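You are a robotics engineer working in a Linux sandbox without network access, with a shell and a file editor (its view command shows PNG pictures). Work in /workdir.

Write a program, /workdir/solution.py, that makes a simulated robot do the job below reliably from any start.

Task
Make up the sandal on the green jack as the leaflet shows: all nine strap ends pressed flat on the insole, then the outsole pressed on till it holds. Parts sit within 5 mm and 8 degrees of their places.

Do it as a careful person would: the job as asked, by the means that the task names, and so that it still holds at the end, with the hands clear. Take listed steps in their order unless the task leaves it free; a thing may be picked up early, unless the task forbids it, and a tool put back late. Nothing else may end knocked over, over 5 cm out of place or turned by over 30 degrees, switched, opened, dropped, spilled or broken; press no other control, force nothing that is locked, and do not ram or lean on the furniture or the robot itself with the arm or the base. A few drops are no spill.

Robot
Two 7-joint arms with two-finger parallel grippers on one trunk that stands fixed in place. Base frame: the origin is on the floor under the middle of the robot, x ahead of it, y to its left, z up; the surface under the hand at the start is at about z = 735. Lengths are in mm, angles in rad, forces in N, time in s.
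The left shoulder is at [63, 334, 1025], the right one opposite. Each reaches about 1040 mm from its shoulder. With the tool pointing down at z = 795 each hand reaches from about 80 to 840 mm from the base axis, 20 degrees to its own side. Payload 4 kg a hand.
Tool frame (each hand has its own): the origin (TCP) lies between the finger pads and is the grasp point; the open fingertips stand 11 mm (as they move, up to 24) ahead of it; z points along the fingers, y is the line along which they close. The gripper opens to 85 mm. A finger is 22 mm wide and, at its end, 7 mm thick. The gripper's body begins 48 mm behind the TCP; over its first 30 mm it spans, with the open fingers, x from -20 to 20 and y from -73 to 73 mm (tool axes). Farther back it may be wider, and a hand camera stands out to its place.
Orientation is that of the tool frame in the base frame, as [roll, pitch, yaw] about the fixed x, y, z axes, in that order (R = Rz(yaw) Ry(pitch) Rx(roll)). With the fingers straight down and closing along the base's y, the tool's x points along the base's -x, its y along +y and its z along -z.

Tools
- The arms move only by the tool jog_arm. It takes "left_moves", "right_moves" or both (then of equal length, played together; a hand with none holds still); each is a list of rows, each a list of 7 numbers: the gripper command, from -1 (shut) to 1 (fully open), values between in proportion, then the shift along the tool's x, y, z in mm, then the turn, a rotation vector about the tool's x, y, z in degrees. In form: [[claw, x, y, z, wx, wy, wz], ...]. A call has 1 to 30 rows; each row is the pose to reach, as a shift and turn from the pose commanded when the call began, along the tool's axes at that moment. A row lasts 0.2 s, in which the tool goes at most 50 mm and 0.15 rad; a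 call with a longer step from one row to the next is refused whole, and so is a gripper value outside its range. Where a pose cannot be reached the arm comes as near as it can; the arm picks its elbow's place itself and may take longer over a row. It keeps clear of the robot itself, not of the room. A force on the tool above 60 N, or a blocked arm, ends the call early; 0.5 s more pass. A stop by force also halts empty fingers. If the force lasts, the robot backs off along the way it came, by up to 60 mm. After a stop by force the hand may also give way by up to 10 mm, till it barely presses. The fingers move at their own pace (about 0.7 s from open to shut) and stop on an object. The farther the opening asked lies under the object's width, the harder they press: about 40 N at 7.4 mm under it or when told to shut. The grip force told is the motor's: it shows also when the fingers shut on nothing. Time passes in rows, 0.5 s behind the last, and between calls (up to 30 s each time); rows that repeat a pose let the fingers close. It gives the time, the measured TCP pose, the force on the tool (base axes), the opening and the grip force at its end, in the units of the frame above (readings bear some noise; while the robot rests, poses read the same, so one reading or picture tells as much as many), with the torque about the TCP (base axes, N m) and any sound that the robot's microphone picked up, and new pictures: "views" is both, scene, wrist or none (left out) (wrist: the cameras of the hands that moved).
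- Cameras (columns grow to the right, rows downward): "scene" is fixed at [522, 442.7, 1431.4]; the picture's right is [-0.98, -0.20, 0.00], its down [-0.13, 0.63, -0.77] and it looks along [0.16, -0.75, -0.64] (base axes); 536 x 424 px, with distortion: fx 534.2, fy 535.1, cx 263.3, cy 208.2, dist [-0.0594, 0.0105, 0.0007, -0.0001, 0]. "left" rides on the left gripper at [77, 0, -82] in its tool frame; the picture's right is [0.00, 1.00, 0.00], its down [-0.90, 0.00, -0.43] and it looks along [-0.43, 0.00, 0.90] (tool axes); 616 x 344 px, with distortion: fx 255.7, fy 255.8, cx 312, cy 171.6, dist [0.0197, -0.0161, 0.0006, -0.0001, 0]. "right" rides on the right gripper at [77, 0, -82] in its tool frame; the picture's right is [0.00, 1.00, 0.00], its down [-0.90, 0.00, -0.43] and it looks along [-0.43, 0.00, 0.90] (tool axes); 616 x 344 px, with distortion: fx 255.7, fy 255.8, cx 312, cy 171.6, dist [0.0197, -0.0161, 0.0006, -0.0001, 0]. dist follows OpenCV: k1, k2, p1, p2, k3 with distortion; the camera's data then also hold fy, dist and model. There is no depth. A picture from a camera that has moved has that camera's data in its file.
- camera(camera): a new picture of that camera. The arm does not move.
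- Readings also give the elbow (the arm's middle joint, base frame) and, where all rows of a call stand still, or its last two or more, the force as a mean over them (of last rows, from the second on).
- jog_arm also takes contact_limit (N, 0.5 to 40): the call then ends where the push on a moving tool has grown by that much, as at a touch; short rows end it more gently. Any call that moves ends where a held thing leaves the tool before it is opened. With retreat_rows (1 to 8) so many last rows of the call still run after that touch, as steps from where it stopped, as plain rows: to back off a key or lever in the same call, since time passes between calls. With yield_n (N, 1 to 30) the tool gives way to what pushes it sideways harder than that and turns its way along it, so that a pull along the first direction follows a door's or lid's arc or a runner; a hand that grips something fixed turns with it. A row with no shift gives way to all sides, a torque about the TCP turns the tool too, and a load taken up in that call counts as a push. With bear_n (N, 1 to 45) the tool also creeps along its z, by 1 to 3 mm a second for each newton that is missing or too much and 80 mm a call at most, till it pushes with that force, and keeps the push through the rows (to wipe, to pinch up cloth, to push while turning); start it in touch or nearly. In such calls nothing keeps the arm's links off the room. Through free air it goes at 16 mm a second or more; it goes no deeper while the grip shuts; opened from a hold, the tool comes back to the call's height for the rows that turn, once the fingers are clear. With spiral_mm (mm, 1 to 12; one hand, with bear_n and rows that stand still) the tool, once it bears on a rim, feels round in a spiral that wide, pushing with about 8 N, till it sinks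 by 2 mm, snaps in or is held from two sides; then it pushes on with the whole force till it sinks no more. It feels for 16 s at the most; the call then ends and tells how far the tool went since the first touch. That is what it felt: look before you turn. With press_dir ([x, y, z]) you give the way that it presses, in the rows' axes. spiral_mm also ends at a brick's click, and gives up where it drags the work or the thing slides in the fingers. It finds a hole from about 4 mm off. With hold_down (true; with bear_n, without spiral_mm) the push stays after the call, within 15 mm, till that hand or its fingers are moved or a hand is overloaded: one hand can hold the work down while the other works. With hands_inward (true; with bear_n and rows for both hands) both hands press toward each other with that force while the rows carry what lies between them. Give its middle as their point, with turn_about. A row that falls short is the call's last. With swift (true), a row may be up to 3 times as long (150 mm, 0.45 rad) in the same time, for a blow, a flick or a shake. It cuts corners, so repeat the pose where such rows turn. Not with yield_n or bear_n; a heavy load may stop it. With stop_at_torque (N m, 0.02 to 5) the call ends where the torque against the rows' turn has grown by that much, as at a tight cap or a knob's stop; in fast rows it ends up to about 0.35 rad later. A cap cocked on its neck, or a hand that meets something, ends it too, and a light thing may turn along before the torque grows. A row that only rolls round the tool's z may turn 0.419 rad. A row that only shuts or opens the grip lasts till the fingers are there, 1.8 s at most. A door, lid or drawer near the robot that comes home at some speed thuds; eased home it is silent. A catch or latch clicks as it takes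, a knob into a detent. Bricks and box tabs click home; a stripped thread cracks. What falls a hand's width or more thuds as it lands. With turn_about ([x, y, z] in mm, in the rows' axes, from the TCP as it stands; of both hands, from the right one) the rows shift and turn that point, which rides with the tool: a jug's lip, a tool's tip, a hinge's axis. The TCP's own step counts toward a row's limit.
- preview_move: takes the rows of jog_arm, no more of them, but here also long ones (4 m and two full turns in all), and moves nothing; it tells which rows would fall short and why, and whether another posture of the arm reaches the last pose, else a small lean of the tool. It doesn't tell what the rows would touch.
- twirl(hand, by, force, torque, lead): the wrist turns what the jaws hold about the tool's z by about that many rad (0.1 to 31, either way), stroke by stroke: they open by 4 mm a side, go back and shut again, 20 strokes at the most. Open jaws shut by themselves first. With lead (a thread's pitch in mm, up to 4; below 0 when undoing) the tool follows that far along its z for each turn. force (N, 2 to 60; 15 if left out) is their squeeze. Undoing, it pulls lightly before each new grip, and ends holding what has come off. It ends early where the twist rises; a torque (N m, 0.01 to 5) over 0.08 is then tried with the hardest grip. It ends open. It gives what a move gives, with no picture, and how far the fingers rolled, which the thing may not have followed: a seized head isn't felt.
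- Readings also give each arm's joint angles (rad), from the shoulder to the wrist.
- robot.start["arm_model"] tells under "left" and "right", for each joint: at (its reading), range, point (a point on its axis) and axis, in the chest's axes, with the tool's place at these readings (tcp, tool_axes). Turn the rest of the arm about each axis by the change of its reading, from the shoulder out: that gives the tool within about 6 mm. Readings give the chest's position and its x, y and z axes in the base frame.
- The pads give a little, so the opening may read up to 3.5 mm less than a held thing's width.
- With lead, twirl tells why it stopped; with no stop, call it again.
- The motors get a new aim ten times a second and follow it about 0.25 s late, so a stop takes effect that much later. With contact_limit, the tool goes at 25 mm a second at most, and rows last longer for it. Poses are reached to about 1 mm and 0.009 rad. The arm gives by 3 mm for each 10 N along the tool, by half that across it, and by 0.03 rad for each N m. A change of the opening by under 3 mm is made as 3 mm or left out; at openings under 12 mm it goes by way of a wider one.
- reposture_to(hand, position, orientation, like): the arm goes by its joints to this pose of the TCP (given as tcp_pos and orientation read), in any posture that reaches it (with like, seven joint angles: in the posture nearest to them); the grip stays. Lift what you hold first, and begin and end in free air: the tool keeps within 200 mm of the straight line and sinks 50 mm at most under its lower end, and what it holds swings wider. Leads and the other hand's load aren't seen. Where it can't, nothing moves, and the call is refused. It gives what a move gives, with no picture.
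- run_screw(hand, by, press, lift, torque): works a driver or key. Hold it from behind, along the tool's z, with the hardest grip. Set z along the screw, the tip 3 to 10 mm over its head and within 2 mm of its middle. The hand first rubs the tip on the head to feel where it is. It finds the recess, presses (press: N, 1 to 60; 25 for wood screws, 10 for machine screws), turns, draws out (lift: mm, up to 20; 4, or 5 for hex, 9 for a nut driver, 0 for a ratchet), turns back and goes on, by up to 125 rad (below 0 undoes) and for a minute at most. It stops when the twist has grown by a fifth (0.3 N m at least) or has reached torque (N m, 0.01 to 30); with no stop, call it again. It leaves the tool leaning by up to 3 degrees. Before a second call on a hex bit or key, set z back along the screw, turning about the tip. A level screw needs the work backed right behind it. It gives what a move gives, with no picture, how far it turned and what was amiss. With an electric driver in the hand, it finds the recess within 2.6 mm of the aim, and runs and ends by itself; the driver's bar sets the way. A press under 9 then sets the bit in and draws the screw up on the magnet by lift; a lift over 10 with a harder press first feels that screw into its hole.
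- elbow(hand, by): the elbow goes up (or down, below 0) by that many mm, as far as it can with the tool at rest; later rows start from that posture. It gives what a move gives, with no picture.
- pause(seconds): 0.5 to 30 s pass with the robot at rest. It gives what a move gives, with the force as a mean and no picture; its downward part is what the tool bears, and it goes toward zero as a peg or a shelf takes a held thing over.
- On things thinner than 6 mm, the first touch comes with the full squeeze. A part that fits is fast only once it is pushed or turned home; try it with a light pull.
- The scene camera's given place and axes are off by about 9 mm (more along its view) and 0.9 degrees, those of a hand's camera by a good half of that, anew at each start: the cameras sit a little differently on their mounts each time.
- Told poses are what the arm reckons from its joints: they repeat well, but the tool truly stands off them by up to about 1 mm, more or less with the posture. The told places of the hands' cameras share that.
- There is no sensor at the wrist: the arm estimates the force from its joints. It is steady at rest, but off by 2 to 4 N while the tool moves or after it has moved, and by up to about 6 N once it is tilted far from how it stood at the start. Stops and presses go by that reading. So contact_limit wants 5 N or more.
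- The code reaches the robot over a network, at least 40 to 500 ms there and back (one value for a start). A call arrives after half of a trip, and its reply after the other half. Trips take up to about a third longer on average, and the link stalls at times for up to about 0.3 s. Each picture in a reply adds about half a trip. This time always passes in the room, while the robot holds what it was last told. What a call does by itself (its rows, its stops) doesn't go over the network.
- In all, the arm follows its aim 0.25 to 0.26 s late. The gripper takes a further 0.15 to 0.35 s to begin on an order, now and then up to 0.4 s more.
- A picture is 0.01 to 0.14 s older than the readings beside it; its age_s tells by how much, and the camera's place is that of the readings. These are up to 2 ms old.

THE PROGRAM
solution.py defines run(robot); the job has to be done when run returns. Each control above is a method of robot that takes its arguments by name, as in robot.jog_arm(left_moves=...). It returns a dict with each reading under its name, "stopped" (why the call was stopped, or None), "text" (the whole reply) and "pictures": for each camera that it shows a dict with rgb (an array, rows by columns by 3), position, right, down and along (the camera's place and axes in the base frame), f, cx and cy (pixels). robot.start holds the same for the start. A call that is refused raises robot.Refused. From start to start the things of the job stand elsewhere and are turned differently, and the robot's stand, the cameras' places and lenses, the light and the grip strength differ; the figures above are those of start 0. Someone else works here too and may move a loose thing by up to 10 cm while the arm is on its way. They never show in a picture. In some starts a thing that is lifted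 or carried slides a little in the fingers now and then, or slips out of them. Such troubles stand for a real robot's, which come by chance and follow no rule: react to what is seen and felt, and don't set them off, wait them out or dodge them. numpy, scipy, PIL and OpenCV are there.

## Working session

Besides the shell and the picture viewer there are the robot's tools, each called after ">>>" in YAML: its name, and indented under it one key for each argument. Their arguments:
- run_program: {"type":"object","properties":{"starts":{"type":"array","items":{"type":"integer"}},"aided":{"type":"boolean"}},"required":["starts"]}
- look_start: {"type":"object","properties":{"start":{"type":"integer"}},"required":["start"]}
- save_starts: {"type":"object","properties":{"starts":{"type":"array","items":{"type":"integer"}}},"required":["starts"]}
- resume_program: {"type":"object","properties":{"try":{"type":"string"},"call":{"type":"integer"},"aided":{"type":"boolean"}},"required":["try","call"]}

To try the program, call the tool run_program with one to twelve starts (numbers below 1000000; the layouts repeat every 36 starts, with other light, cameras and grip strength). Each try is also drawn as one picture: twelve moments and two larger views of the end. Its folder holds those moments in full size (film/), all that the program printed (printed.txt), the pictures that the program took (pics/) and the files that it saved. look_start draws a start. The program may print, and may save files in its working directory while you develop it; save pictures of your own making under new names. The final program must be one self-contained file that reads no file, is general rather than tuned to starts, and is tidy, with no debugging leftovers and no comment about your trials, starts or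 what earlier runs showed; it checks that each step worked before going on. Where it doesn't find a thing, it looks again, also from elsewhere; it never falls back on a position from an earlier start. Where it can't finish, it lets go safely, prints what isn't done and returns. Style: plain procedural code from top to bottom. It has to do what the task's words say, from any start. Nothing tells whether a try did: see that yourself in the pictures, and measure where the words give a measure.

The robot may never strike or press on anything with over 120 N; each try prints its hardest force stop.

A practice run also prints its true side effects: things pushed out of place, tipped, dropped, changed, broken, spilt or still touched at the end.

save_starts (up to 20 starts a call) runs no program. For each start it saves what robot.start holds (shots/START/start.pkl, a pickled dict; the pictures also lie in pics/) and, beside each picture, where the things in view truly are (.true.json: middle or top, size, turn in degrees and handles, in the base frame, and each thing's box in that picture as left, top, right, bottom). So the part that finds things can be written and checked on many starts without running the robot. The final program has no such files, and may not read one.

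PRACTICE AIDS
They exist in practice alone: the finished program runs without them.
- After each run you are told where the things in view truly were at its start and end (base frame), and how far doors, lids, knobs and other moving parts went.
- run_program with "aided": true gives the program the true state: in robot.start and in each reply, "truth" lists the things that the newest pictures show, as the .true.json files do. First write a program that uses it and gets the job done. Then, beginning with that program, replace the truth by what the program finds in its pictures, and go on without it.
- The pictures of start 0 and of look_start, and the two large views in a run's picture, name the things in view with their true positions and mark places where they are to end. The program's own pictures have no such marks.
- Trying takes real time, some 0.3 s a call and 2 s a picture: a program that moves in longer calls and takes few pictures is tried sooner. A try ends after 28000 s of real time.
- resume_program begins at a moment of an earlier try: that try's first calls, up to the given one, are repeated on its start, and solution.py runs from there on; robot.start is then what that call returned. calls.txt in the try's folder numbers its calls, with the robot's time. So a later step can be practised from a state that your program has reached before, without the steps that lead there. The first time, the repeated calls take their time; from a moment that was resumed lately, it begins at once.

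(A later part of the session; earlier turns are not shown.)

```bash
cd /workdir; for s in 0; do echo == $s; cut -c1-170 runs/024_start$s/log.txt; done; echo == 9; sed -n '/FOLDED/,$p' runs/024_start9/log.txt | cut -c1-170; echo == 5;  sed -n '/FOLDED/,$p' runs/024_start5/log.txt | cut -c1-190
```

```text
== 0
28 50s search jack 0.40 [ 651.9 -216.2  734.3    0.     0.    -6.5] 
37 73s calibrate left [ 653.7 -214.3   -6.4] [ 6.1 -2.1 -7.7 -0.   0.3  0.1]
47 102s calibrate right [ 653.2 -212.6   -6. ] [-0.4 -0.8  8.6  0.2 -0.7 -0. ]
47 102s search upper 0.55 [ 567.6  -38.9  768.7   -0.3   -0.3 -158.2] err [ 0.8  2.8 -0.7 -0.3 -0.2 -0.9] tilt 0
47 102s search last 0.67 [ 535.  -341.8  785.9   -0.7   -0.4  -38.2] err [-0.3 -1.2 -0.1 -0.7 -0.4 -0.2] tilt 0
47 102s search insole 0.87 [ 758.4 -328.5  747.5    1.4   -0.6 -123.2] err [ 0.8 -0.3 -1.5  1.4 -0.6 -0.2] tilt 0
47 102s search outsole 0.77 [ 822.8 -132.9  744.7   -6.5   -1.3  102. ] err [-1.6  1.6  2.7 -6.5 -1.3 -0. ] tilt 0
47 102s grasp upper right (array([ -0., -40.,  90.]), array([-0. ,  0.8]))
53 119s measure upper 0.35 rel [-103.7  165.5   34.8   -0.2   -0.1 -151.5] err [ 0.1  1.1 -0.3 -0.2 -0.  -0.3] tilt 0
53 119s search upper 0.36 [ 567.5  -36.8  769.2   -0.4   -0.  -157.5] err [ 0.1  0.9 -0.2 -0.4  0.1 -0.2] tilt 0
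53 119s measure upper 0.36 rel [-103.7  165.6   34.6   -0.2   -0.1 -151.5] err [ 0.1  0.9 -0.5 -0.2  0.  -0.2] tilt 0
53 119s grasp upper right (array([ -0., -40.,  90.]), array([-0. ,  0.8]))
59 130s measure upper 0.36 rel [-103.9  165.5   34.2    0.1   -0.1 -151.5] err [ 0.3  0.9 -0.9  0.1 -0.  -0.2] tilt 0
59 130s search upper 0.36 [ 567.3  -36.8  768.7   -0.3   -0.1 -157.5] err [ 0.3  0.8 -0.7 -0.2  0.  -0.1] tilt 0
59 130s measure upper 0.36 rel [-103.9  165.6   34.2    0.1   -0.2 -151.5] err [ 0.3  0.9 -0.9  0.1 -0.  -0.2] tilt 0
84 170s search upper 0.54 [ 567.4  -39.3  769.3   -0.2    0.  -157.7] err [ 1.1  3.1 -0.1 -0.2  0.1 -0.4] tilt 0
84 170s grasp upper right (array([ -0., -40.,  90.]), array([-0. ,  0.8]))
91 190s measure upper 0.36 rel [-103.7  165.4   34.8   -0.3   -0.1 -151.6] err [ 0.2  1.1 -0.4 -0.3 -0.  -0.3] tilt 0
91 190s search upper 0.36 [ 567.5  -37.   769.3   -0.5    0.  -157.5] err [ 0.2  1.  -0.1 -0.5  0.1 -0.2] tilt 0
91 190s measure upper 0.36 rel [-103.7  165.5   34.7   -0.3   -0.1 -151.5] err [ 0.2  1.1 -0.4 -0.3 -0.  -0.3] tilt 0
91 190s grasp upper right (array([ -0., -40.,  90.]), array([-0. ,  0.8]))
97 201s measure upper 0.36 rel [-103.7  165.6   34.5   -0.    -0.1 -151.5] err [ 0.1  1.  -0.6 -0.  -0.  -0.2] tilt 0
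97 201s search upper 0.36 [ 567.5  -36.9  768.9   -0.2   -0.1 -157.5] err [ 0.1  0.9 -0.5 -0.2  0.  -0.2] tilt 0
97 201s measure upper 0.36 rel [-103.7  165.6   34.5    0.1   -0.1 -151.4] err [ 0.1  0.9 -0.6  0.1 -0.  -0.2] tilt 0
122 243s search upper 0.49 [ 567.2  -38.5  768.3   -0.1   -0.3 -157.8] err [ 1.   2.3 -1.1 -0.1 -0.2 -0.5] tilt 0
122 243s grasp upper right (array([ -0., -40.,  90.]), array([-0. ,  0.8]))
129 263s measure upper 0.35 rel [-103.8  165.5   34.4   -0.    -0.  -151.4] err [ 0.3  1.  -0.7 -0.   0.1 -0.2] tilt 0
129 263s search upper 0.35 [ 567.3  -36.8  768.7   -0.2   -0.1 -157.4] err [ 0.3  0.8 -0.7 -0.2  0.  -0. ] tilt 0
129 263s measure upper 0.35 rel [-103.9  165.6   34.3    0.    -0.1 -151.4] err [ 0.3  0.9 -0.8  0.   0.  -0.1] tilt 0
129 263s grasp upper right (array([ -0., -40.,  90.]), array([-0. ,  0.8]))
135 274s measure upper 0.38 rel [-103.8  165.7   34.5   -0.3   -0.2 -151.6] err [ 0.2  0.9 -0.6 -0.3 -0.1 -0.3] tilt 0
135 274s search upper 0.38 [ 567.4  -36.8  768.8   -0.4   -0.2 -157.5] err [ 0.2  0.8 -0.6 -0.4 -0.1 -0.2] tilt 0
135 274s measure upper 0.38 rel [-103.8  165.7   34.5   -0.3   -0.2 -151.6] err [ 0.2  0.9 -0.6 -0.3 -0.1 -0.3] tilt 0
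160 314s search upper 0.54 [ 567.7  -39.   768.9   -0.3   -0.2 -158.2] err [ 0.8  2.9 -0.5 -0.3 -0.1 -0.8] tilt 0
160 314s grasp upper right (array([ -0., -40.,  90.]), array([-0. ,  0.8]))
161 323s END  [125.0, 125.0, 125.0, 125.0, 125.0, None, None, None, None] cpu 44.47618416
== 9
212 367s FOLDED u[ 6.9 -1.4 85.1  1.3] l[ 5.5  0.8 81.7  0.9] i[  3.2  -0.8 115.7   0.9] [0.2, 0.2, 0.2, 0.2, 0.2, 0.2, 0.2, 0.2, 0.2]
218 377s measure insole 0.58 rel [  3.   -0.5 116.5  -0.6  -0.4   0.9] err [-0.2  0.4  0.8 -0.6 -0.4  0. ] tilt 0
218 377s search insole 0.57 [ 619.8 -214.6  850.6   -0.5   -0.1   11.1] err [-0.1  0.4  0.6 -0.5 -0.1  0.1] tilt 0
218 377s measure insole 0.58 rel [  3.1  -0.5 116.5  -0.5  -0.4   0.9] err [-0.2  0.4  0.8 -0.5 -0.4  0. ] tilt 0
218 377s grasp insole right (array([ 0., -0., -0.]), array([ 1., -0.]))
224 388s measure insole 0.58 rel [  2.9  -0.4 116.3  -0.1  -0.4   1. ] err [-0.3  0.4  0.6 -0.1 -0.4  0.1] tilt 0
224 388s search insole 0.58 [ 619.6 -214.6  850.5   -0.1   -0.3   11.1] err [-0.3  0.4  0.5 -0.1 -0.3  0.1] tilt 0
224 388s measure insole 0.58 rel [  2.9  -0.4 116.3  -0.1  -0.4   1. ] err [-0.3  0.4  0.6 -0.1 -0.4  0.1] tilt 0
249 424s search insole 0.07 [ 641.2 -193.3  747.6    4.6   -0.7   24.8] err [  24.9   17.3 -102.4    4.6   -0.7   13.8] tilt 0
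249 424s grasp insole None None
256 444s measure insole 0.09 rel [26.9 18.7 16.5 14.   8.3  8.6] err [ 23.9  19.1 -99.2  14.    8.3   7.7] tilt 0
256 444s search insole 0.07 [ 520.6 -299.7  749.2    0.5   -0.3   38.9] err [-113.8  -64.2 -100.8    0.5   -0.3   27.9] tilt 0
256 444s measure insole 0.07 rel [-109.5  -67.    13.9    6.1    0.8   28.7] err [-113.7  -64.5 -101.8    6.1    0.8   27.8] tilt 0
282 481s search insole 0.06 [ 635.3 -503.1  752.7    4.7    0.4 -162.7] err [ -40.  -285.7  -97.3    4.7    0.4 -173.7] tilt 0
282 481s grasp insole right (array([10., -0., -0.]), array([ 1., -0.]))
289 496s measure insole 0.05 rel [ -32.  -288.1   18.5   -0.2   -0.8 -172.7] err [ -39.5 -286.7  -97.2   -0.2   -0.8 -173.5] tilt 0
289 496s search insole 0.06 [ 639.7 -525.   752.7    4.    -0.   171.4] err [ -39.8 -308.1  -97.3    4.    -0.   160.4] tilt 0
289 496s measure insole 0.06 rel [ -31.4 -309.4   18.7    6.    -0.6  161. ] err [ -39.3 -308.   -97.     6.    -0.6  160.2] tilt 0
314 531s search insole 0.07 [ 638.3 -526.1  748.3   10.4    0.4  171.5] err [ -41.4 -308.9 -101.7   10.4    0.4  160.5] tilt 0
314 531s grasp insole right (array([19.,  8.,  8.]), array([0.9, 0.1]))
321 549s measure insole 0.06 rel [ -31.9 -309.9   17.7    3.5   -0.5  160.9] err [ -39.7 -308.5  -98.     3.5   -0.5  160.1] tilt 0
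321 549s search insole 0.06 [ 639.2 -520.6  750.2   -1.6   -1.4  177. ] err [ -39.4 -303.7  -99.8   -1.6   -1.4  166. ] tilt 0
321 549s measure insole 0.06 rel [ -31.5 -305.2   16.3   -1.4   -1.8  167. ] err [ -39.3 -303.9  -99.4   -1.4   -1.8  166.2] tilt 0
346 586s search insole 0.07 [ 639.2 -526.5  747.     6.1   -4.1  169.4] err [ -40.6 -309.4 -103.     6.1   -4.1  158.4] tilt 0
346 586s grasp insole right (array([19.,  8.,  8.]), array([0.9, 0.1]))
353 602s measure insole 0.06 rel [ -32.1 -310.9   14.9    2.    -3.2  159.2] err [ -40.  -309.5 -100.8    2.    -3.2  158.3] tilt 0
353 602s search insole 0.06 [ 639.2 -520.9  749.4   -0.1   -2.   176.9] err [ -39.5 -303.9 -100.6   -0.1   -2.   165.9] tilt 0
353 602s measure insole 0.06 rel [ -31.7 -305.4   15.5   -1.    -2.2  166.9] err [ -39.5 -304.  -100.2   -1.    -2.2  166. ] tilt 0
378 637s search insole 0.06 [ 632.9 -503.5  747.2    2.1   -0.9 -162.1] err [ -42.4 -285.7 -102.8    2.1   -0.9 -173.1] tilt 0
378 637s grasp insole right (array([10., -0., -0.]), array([ 1., -0.]))
379 645s END u[ 6.9 -1.4 85.1  1.3] l[ 5.5  0.8 81.7  0.9] i[  3.2  -0.8 115.7   0.9] [0.2, 0.2, 0.2, None, 0.2, 0.2, 0.2, 0.2, 0.2] cpu 59.298806104
== 5
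205 383s FOLDED u[ 6.  -2.9 85.1  0.1] l[ 4.  -0.3 81.7  0.3] i[  4.1  -1.3 115.7  -0.7] [0.2, 0.2, 0.2, 0.2, 0.2, 0.2, 0.2, 0.2, 0.2]
211 393s measure insole 0.62 rel [  4.6  -0.7 115.5   0.1   0.4  -0.1] err [ 0.6  0.7 -0.2  0.1  0.4  0.6] tilt 0
211 393s search insole 0.55 [ 612.6 -205.4  849.8    0.2    0.3   -3.5] err [ 0.5  0.7 -0.2  0.2  0.3  0.5] tilt 0
211 393s measure insole 0.62 rel [  4.6  -0.7 115.5   0.2   0.4  -0.2] err [ 0.6  0.7 -0.2  0.2  0.4  0.6] tilt 0
211 393s measure upper 0.62 rel [ 6.5 -2.3 85.3 -0.   0.2  0.3] err [0.5 0.7 0.2 0.1 0.3 0.1] tilt 0
211 393s PLACED insole u[ 6.  -2.9 85.1  0.1] l[ 4.  -0.3 81.7  0.3] i[  4.1  -1.3 115.7  -0.7] [0.2, 0.2, 0.2, 0.2, 0.2, 0.2, 0.2, 0.2, 0.2]
211 393s grasp outsole left (array([-40.,  -5.,   8.]), array([0.8, 0.1]))
218 410s measure insole 0.56 rel [  2.4  -1.2 115.9  -0.5   0.6  -0.6] err [-1.7  0.1  0.2 -0.5  0.6  0.1] tilt 0
218 410s search insole 0.52 [ 610.3 -205.9  850.3    0.5    0.7   -4. ] err [-1.7 -0.   0.3  0.5  0.7  0. ] tilt 0
218 410s measure insole 0.57 rel [  2.4  -1.2 115.9  -0.6   0.6  -0.7] err [-1.7  0.1  0.2 -0.6  0.6  0.1] tilt 0
218 410s grasp insole right (array([ 0., -0., -0.]), array([ 1., -0.]))
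225 427s measure insole 0.70 rel [  4.6  -0.7 115.1   0.5   0.3  -0.2] err [ 0.5  0.7 -0.6  0.5  0.3  0.5] tilt 0
225 427s search insole 0.57 [ 612.5 -205.4  849.4    0.6    0.3   -3.5] err [ 0.5  0.6 -0.6  0.6  0.3  0.5] tilt 0
225 427s measure insole 0.70 rel [  4.6  -0.7 115.1   0.5   0.3  -0.2] err [ 0.5  0.7 -0.6  0.5  0.3  0.5] tilt 0
232 442s measure outsole 0.83 rel [154.1 111.2   7.3   0.3  -1.8 -83.1] err [-0.9 -1.7 -0.4  0.3 -1.8 -0.4] tilt 0
232 442s grasp outsole left (array([-40.,  -2.,  -0.]), array([ 0.8, -0. ]))
239 458s grip outsole left True score 0.42 gap 37.2
243 467s held True 0.11 gap 36.8 rel [  9.1  -0.5 161.9  -0.4   1.2  -0.2] err [-1.9  0.4 -0.8 -0.4  1.2 -0.5] tilt 4
245 470s held True 0.15 gap 36.8 rel [  4.1  -0.3 160.    0.3   0.3  -0.2] err [-2.   0.9 -0.6  0.3  0.3 -0.4] tilt 3
250 478s    bond/place/lay left stop: row 7 (left hand): the force on the tool changed by as much as was as sound: None F [-2.1, -1.3, 3.0] at [579.2, -204.9, 880.7] gap 55.6
252 485s lay True
258 493s measure outsole 0.78 rel [  3.   -0.8 126.7   0.6   0.3  -0.7] err [-2.1  0.4  0.   0.6  0.3  0. ] tilt 0
258 493s measure upper 0.48 rel [ 4.7 -2.6 86.7 -0.2 -0.1 -0.4] err [-1.4  0.1  1.6 -0.1 -0.   0.3] tilt 0
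258 493s PLACED outsole u[ 6.1 -2.7 85.1 -0.7] l[ 4.  -0.3 81.7  0.3] i[  5.   -1.3 115.7   0.3] o[  5.   -1.3 126.7  -0.7] [0.2, 0.2, 0.2, 0.2, 0.2, 0.2, 0.2, 0.2, 0.2]
258 493s presser right [180.  -15.   13.6]
264 506s    bond/press_outsole right stop: row 8 (right hand): the force on the tool changed by as much as was a sound: None F [1.1, -2.0, 0.1] at [604.0, -203.1, 894.9] gap 0.0
265 508s    bond/press_outsole right stop:  sound: None F [-2.9, -1.5, 40.5] at [604.3, -203.4, 893.1] gap 0.0
273 531s measure outsole 0.77 rel [  4.3  -0.6 125.7   0.4   0.6  -0.9] err [-1.8  0.6  0.   0.4  0.6 -0.2] tilt 0
273 531s grasp outsole left (array([-20.,  -0.,  -0.]), array([ 0.9, -0. ]))
279 543s grip outsole left True score 0.75 gap 58.4
287 559s HOLDS True u[ 6.9 -2.9 85.1 -0.4] l[ 5.  -0.3 81.7 -0.7] i[  7.1  -2.2 115.7   0.3] o[  7.1  -2.2 125.7  -0.7] [0.2, 0.2, 0.2, 0.2, None, None, None, 0.2, 0.2]
288 564s END u[ 6.9 -2.9 85.1 -0.4] l[ 5.  -0.3 81.7 -0.7] i[  7.1  -2.2 115.7   0.3] o[  7.1  -2.2 125.7  -0.7] [0.2, 0.2, 0.2, 0.2, None, None, None, 0.2, 0.2] cpu 38.111981899
```

```bash
cd /workdir && wc -l p/*.py hook.py && cat p/a_head.py p/b_shapes.py
```

```text
   69 p/a_head.py
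  223 p/b_shapes.py
  300 p/c_see.py
  173 p/d_move.py
   90 p/e_plan.py
   97 p/f_find.py
  151 p/g_place.py
  107 p/h_press.py
   41 p/i_run.py
   84 hook.py
 1335 total
"""Lasts a sandal on the jack: upper, last, insole, nine strap ends, outsole.

Parts are found by matching edge models in the hand cameras' pictures. Poses are 4 x 4
matrices in mm, angles are in degrees. A part's own frame lies at its middle, with x
toward the toe and z toward the sole.
"""
from itertools import product

import cv2
import numpy as np
from numpy.linalg import inv, norm
from scipy.interpolate import CubicSpline, PchipInterpolator
from scipy.ndimage import distance_transform_edt
from scipy.spatial.transform import Rotation

TABLE = 735.0
HANDS = ("left", "right")
world = {}  # the robot, its last reading, and what has been seen so far


# ---------------------------------------------------------------------------- geometry

def frame(position=(0, 0, 0), angles=(0, 0, 0)):
    pose = np.eye(4)
    pose[:3, :3] = Rotation.from_euler("xyz", angles, degrees=True).as_matrix()
    pose[:3, 3] = position
    return pose


def twist(shift, turn):
    pose = frame(shift)
    pose[:3, :3] = Rotation.from_rotvec(turn, degrees=True).as_matrix()
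    return pose


def turn_of(pose):
    return Rotation.from_matrix(pose[..., :3, :3]).as_rotvec(degrees=True)


def pointing_down(position, yaw):
    return frame(position, (0, 180, yaw))


def raised(pose, height):
    return frame((0, 0, height)) @ pose


def backed(pose, distance):
    return pose @ frame((0, 0, -distance))


def apart(a, b):
    """Distance and angle between two poses."""
    return norm(a[:3, 3] - b[:3, 3]), norm(turn_of(inv(a) @ b))


def carry(pose, points):
    """Moves points; a direction in columns 3 to 5 is turned with them."""
    points = np.asarray(points, float)
    moved = points[..., :3] @ pose[:3, :3].T + pose[:3, 3]
    if points.shape[-1] == 3:
        return moved
    return np.concatenate([moved, points[..., 3:] @ pose[:3, :3].T], -1)


def unit(v):
    return v / (norm(v, axis=-1, keepdims=True) + 1e-9)


# ------------------------------------------------------------------------------ shapes
# A shape has edges (point and tangent), a skin (mesh lines with normals, for the outlines of
# round parts), a voxel grid of its material with the distances to it, some points of its
# hull, and spots that show its colour.

ROOM = 15  # distances are told up to this

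JACK_BOXES = [
    (-88.4, 88.4, -43.7, 43.7, 0, 14), (-71.8, 16.3, -28.5, 28.5, 14, 49.8),
    (-44.4, -2.9, -29, -23.2, 49.8, 56.7), (-44.4, -2.9, 23.2, 29, 49.8, 56.7),
    (-68.5, -61, -17.8, 17.8, 49.8, 56.7), (41.3, 54.7, -11.6, 11.6, 14, 73.1),
    (30.3, 41.9, -42.7, -36.3, 14, 105.4), (30.3, 41.9, 36.3, 42.7, 14, 105.4)]
JACK_BOLT = [80.2, 35.9, 17.7, 5.0]
HAND_BOXES = [(-20, 20, -40, 40, -78, -48), (-10, 10, -69, 69, -101, -62), (-55, 38, -40, 40, -150, -78),
              (38, 102, -16, 16, -112, -74), (40, 82, -48, 48, -180, -145), (-42, 42, -42, 42, -309, -150)]
FINGER_LINES = [
    [(-10.5, 42.6, -22), (-10.5, 42.6, 4)], [(-6, 42.5, 11.5), (6, 42.5, 11.5)],
    [(11, 44.2, -24), (11, 44.2, 8)], [(11, 49.3, -24), (11, 49.3, -8)],
    [(11, 45, -25.7), (11, 48.5, -25.7)], [(11, 43.5, 11.4), (11, 48, 11.4)]]

# An outline is its heel x, its toe x, and values of y round it from the toe on.
SOLE = [-71.3, 71.7, 7.2, 14.9, 20.7, 24.7, 27.3, 29.0, 29.3, 26.2, 20.6, 18.2, 20.2, 21.4, 19.9, 16.9, 12.6, 6.8,
        -0.3, -7.5, -13.2, -17.4, -20.5, -22.5, -23.2, -23.6, -25.8, -28.9, -29.6, -26.0, -19.9, -13.4, -7.1, -0.5]
LAST_LEVELS = [-31.5, -14, 0, 12, 24, 31.5]
LAST_CONE = [
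    [-56.4, 3.8, -1.4, 6.4, 9.8, 11.6, 11.7, 11.3, 9.7, 5.6, -1.5, -8.3, -11.5, -12.8, -12.9, -12.6, -11.9, -8.9],
    [-63.7, 13.5, -0.1, 11.4, 16.2, 18.2, 18.8, 17.9, 14.5, 9.2, -0.4, -10.5, -16.4, -19.2, -20.0, -20.6, -18.3, -12.1],
    [-69.2, 36.6, 0.9, 14.5, 20.9, 22.5, 21.9, 22.3, 19.3, 12.4, -0.2, -13.3, -20.5, -24.0, -25.0, -25.2, -21.8, -13.6],
    [-72.2, 65.7, 6.8, 19.9, 26.0, 26.9, 17.7, 17.6, 19.9, 12.3, -0.6, -13.1, -20.9, -22.9, -26.0, -29.3, -21.9, -7.8]]
LAST_INSETS = [-0.5, 2.2]
INSOLE_RIM = [0.3, 12.0]
OUTSOLE_LEVELS = [-7, -6.9, -3, 0, 3, 5.5, 6.9, 7]
OUTSOLE_INSETS = [10, 5, -1, -3.5, -3.9, -2.9, -1, 5]

CUP_LEVELS = [-33.9, -22.4, -11.0]
CUP_RINGS = [
    [[5.2, 1.3], [1.6, 10.5], [-10.3, 17.1], [-26.9, 18.6], [-44.0, 16.3], [-56.2, 11.2],
     [-60.1, 1.6], [-56.4, -7.6], [-44.4, -13.5], [-27.4, -14.4], [-10.3, -13.5], [1.6, -7.7]],
    [[14.8, 1.6], [9.6, 13.8], [-5.9, 21.7], [-26.5, 23.2], [-46.7, 20.1], [-60.9, 12.2],
     [-66.2, 1.1], [-61.0, -9.5], [-46.5, -17.2], [-26.6, -21.4], [-5.9, -19.0], [9.6, -11.0]],
    [[18.3, 1.2], [12.9, 17.5], [-3.8, 27.0], [-26.5, 26.4], [-48.3, 26.0], [-65.6, 15.8],
     [-70.5, 1.8], [-66.3, -12.2], [-50.4, -22.6], [-26.6, -26.0], [-2.6, -23.9], [12.6, -14.5]]]
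VAMP_RIM = [[-1.7, -27.3], [20.5, -30.2], [40.6, -26.1], [55.1, -18.1], [70.5, -2.9], [72.4, 10.2],
            [69.3, 22.7], [51.0, 32.3], [31.2, 34.6], [17.4, 33.5], [-2.6, 25.4]]
VAMP_REAR = [[3.0, -26.0, 3.8], [12.0, -20.5, 0.8], [25.0, -10.6, -2.9], [28.3, 2.0, -0.4],
             [24.9, 13.3, -1.9], [12.0, 23.1, -0.4], [2.2, 26.3, 4.1]]
VAMP_KEEL = [[45.3, 3.7, 1.3], [62.5, 8.5, 5.6]]
VAMP_TOP, FOLD_Z = 17.0, 34.5
# Straps in the leaflet's order: x and y of the fold, outward heading, width, end's length, foot z.
STRAPS = [(10.1, 33.9, 90, 12.3, 14.3, 14.5), (33, 34, 87, 12.3, 14.3, 14.5), (56.9, 30, 71, 12.3, 14.3, 14.5),
          (72.7, 9.7, 0, 12.3, 14.3, 14.5), (60, -13.6, -50, 12.3, 14.3, 14.5), (40, -26.5, -65, 12.3, 14.3, 14.5),
          (17.2, -30.6, -90, 12.3, 14.3, 14.5), (-26.2, -25.3, -90, 14.4, 17.7, -13), (-26.1, 28, 90, 14.4, 17.7, -13)]


def line(a, b, spacing=3.0):
    a, b = np.array(a, float), np.array(b, float)
    n = max(1, round(norm(b - a) / spacing))
    return np.c_[a + np.outer((np.arange(n) + 0.5) / n, b - a), np.tile(unit(b - a), (n, 1))]


def curve(points, closed=True):
    along = np.roll(points, -1, 0) - np.roll(points, 1, 0) if closed else np.gradient(points, axis=0)
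    return np.c_[points, unit(along)]


def spline(knots, n, closed=False):
    knots = np.array(knots, float)
    if closed:
        loop = np.concatenate([knots, knots[:1]])
        return CubicSpline(np.arange(len(loop)), loop, bc_type="periodic")(np.arange(n) * len(knots) / n)
    return CubicSpline(np.arange(len(knots)), knots)(np.linspace(0, len(knots) - 1, n))


def circle(x, y, z, radius, n):
    a = np.arange(n) * 2 * np.pi / n
    return curve(np.c_[x + radius * np.cos(a), y + radius * np.sin(a), np.full(n, z)])


def outline(numbers, z, n):
    heel, toe = numbers[:2]
    x = (heel + toe) / 2 + (toe - heel) / 2 * np.cos(np.arange(n) * 2 * np.pi / n)
    return np.c_[x, spline(numbers[2:], n, True), np.full(n, z)]


def inset(points, by, closed=True):
    return points + by * np.cross((0, 0, 1), curve(points, closed)[:, 3:])


def skin_of(net):
    normals = unit(np.cross(np.gradient(net, axis=1), np.gradient(net, axis=0)))
    return np.concatenate([net, normals], -1)


def mesh_lines(net):
    """Pairs of neighbouring points of a net, with their normals."""
    skin = skin_of(net)
    return np.concatenate([np.stack(pair, 2).reshape(-1, 2, 6)
                           for pair in ((skin[1:], skin[:-1]), (skin[::2, 1:], skin[::2, :-1]))])


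def loft_fill(net):
    """Material inside a stack of outlines."""
    net = np.array([inset(ring, 0.8) for ring in net[1:-1]])
    across = np.roll(net[:, ::-1], 1, 1)
    return np.concatenate([net + (across - net) * u for u in np.linspace(0, 0.5, 40)]).reshape(-1, 3)


def box_edges(x0, x1, y0, y1, z0, z1):
    corners = [(x0, y0), (x1, y0), (x1, y1), (x0, y1), (x0, y0)]
    edges = [line((*a, z), (*b, z), 5) for a, b in zip(corners, corners[1:]) for z in (z0, z1)]
    return np.vstack(edges + [line((*a, z0), (*a, z1), 6) for a in corners[:4]])


def box_fill(*box):
    steps = [np.arange(low + 0.7, high - 0.5, 0.9) for low, high in zip(box[::2], box[1::2])]
    return np.stack(np.meshgrid(*steps), -1).reshape(-1, 3)


def box_hull(box, spacing):
    steps = [np.linspace(low, high, 2 + int((high - low) / spacing)) for low, high in zip(box[::2], box[1::2])]
    points = np.stack(np.meshgrid(*steps), -1).reshape(-1, 3)
    return points[((points == box[::2]) | (points == box[1::2])).any(1)]


def make_shape(edges, fill, skin=np.zeros((0, 2, 6)), colour=None, spots=None):
    corner = fill.min(0) - ROOM
    cells = np.round(fill - corner).astype(int)
    grid = np.zeros(cells.max(0) + ROOM + 1, bool)
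    grid[tuple(cells.T)] = True
    distance = distance_transform_edt(~grid).astype(np.float32)
    hull = np.argwhere(distance == 1) + corner
    return dict(edges=np.vstack(edges), skin=skin, grid=grid, corner=corner, distance=distance,
                hull=hull[::1 + len(hull) // 700], colour=colour, spots=spots)


def jack_shape():
    x, y, z, radius = JACK_BOLT
    bolts = [circle(a * x, b * y, z, radius, 10) for a in (-1, 1) for b in (-1, 1)]
    spots = np.array([(x, y, 50 if x < 16 else 14) for x in (-50, -40, -10, 5, 62, 70) for y in (-16, 0, 16)])
    return make_shape([box_edges(*box) for box in JACK_BOXES] + bolts,
                      np.vstack([box_fill(*box) for box in JACK_BOXES]), colour="green", spots=spots)


def last_shape():
    def net(n, levels):
        rings = [outline(numbers, z, n) for numbers, z in zip(LAST_CONE, LAST_LEVELS)]
        rings += [inset(outline(SOLE, z, n), by) for by, z in zip(LAST_INSETS, LAST_LEVELS[4:])]
        return PchipInterpolator(LAST_LEVELS, rings)(np.linspace(LAST_LEVELS[0], LAST_LEVELS[-1], levels))

    coarse = net(120, 30)
    return make_shape([curve(coarse[-1]), curve(coarse[0])[::3]], loft_fill(net(300, 75)), mesh_lines(coarse),
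                      "wood", inset(coarse[-1], 8)[::5])


def insole_shape():
    top = outline(SOLE, 2, 90)
    return make_shape([curve(inset(top, by)) for by in INSOLE_RIM],
                      loft_fill([outline(SOLE, z, 300) for z in range(-2, 3)]),
                      colour="yellow", spots=inset(top, 6.5)[::3])


def outsole_shape(squeeze=1.0):
    def net(n, levels):
        rings = [inset(outline(SOLE, z, n), np.interp(z, OUTSOLE_LEVELS, OUTSOLE_INSETS)) for z in levels]
        return np.array(rings) * (1, squeeze, 1)

    return make_shape([np.zeros((0, 6))], loft_fill(net(300, np.linspace(-7, 7, 17))),
                      mesh_lines(net(120, OUTSOLE_LEVELS)), "white", net(30, [7])[0])


def strap_axes(strap):
    """Fold point, outward direction and crosswise direction of a strap."""
    x, y, heading = strap[:3]
    out = np.array([np.cos(np.radians(heading)), np.sin(np.radians(heading)), 0])
    return np.array([x, y, FOLD_Z]), out, np.cross((0, 0, 1), out)


def strap_end(strap, flat):
    """From the fold to the tip of a strap's end, lying flat or standing open."""
    return strap[4] * (-strap_axes(strap)[1] if flat else 0.574 * strap_axes(strap)[1] + (0, 0, 0.819))


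def end_edges(strap, flat):
    fold, _, across = strap_axes(strap)
    tip, half = fold + strap_end(strap, flat), across * strap[3] / 2
    corners = [fold - half, tip - 0.7 * half, tip + 0.7 * half, fold + half]
    return np.vstack([line(a, b, 2.5) for a, b in zip(corners, corners[1:])])


def upper_shape(folded=()):
    def cup(n, levels):
        return spline([np.c_[spline(ring, n, True), np.full(n, z)] for ring, z in zip(CUP_RINGS, CUP_LEVELS)], levels)

    def vamp(n, m):
        sides = spline(rim, 2 * n - 1)
        right, left = sides[:n, None], sides[::-1][:n, None]
        keel = spline([rear[4], *VAMP_KEEL, rim[5]], n)[:, None]
        u, middle = np.linspace(0, np.pi, m)[:, None], (right + left) / 2
        net = middle + (right - left) / 2 * np.cos(u) + (keel - middle) * np.sin(u) ** 0.8
        return (net + (spline(rear, m) - net[0]) * np.linspace(1, 0, n)[:, None, None] ** 3)[:-1]

    rim = np.c_[VAMP_RIM, np.full(len(VAMP_RIM), VAMP_TOP)]
    rear = np.vstack([rim[0], VAMP_REAR, rim[-1]])
    low, high = cup(72, 2)
    edges = [curve(high), curve(inset(high, 1.6)), curve(low)[::2], curve(inset(low, 1.6))[::2],
             curve(spline(rim, 60), False), curve(inset(spline(rim, 60), 1.9, False), False),
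             curve(spline(rear, 30), False)]
    walls = np.vstack([*skin_of(cup(400, 50)), *skin_of(vamp(130, 200)[:, ::-1])])
    fill, spots = [walls[:, :3] - depth * walls[:, 3:] for depth in (0.7, 1.4)], []
    u, v = [a.reshape(-1, 1) for a in np.meshgrid(np.linspace(0, 1, 70), np.linspace(-0.9, 0.9, 22))]
    for strap in STRAPS:
        fold, out, across = strap_axes(strap)
        half, foot = across * strap[3] / 2, np.array([*fold[:2], strap[5]])
        end = strap_end(strap, strap in folded)
        edges += [line(p - half, p + half, 4) for p in (foot, fold)] + [end_edges(strap, strap in folded)]
        edges += [line(foot + side, fold + side, 3.5) for side in (-half, half)]
        for thick in (-0.4 * out, 0.4 * out):
            fill += [foot + (fold - foot) * u + v * half + thick, fold + end * u + v * half * (1 - 0.3 * u) + thick]
        spots += [(foot + fold) / 2, (foot + 4 * fold) / 5]
    skin = np.vstack([mesh_lines(cup(60, 10)), mesh_lines(vamp(20, 24)[:, ::-1])])
    return make_shape(edges, np.vstack(fill), skin, "pale", np.array(spots))
```

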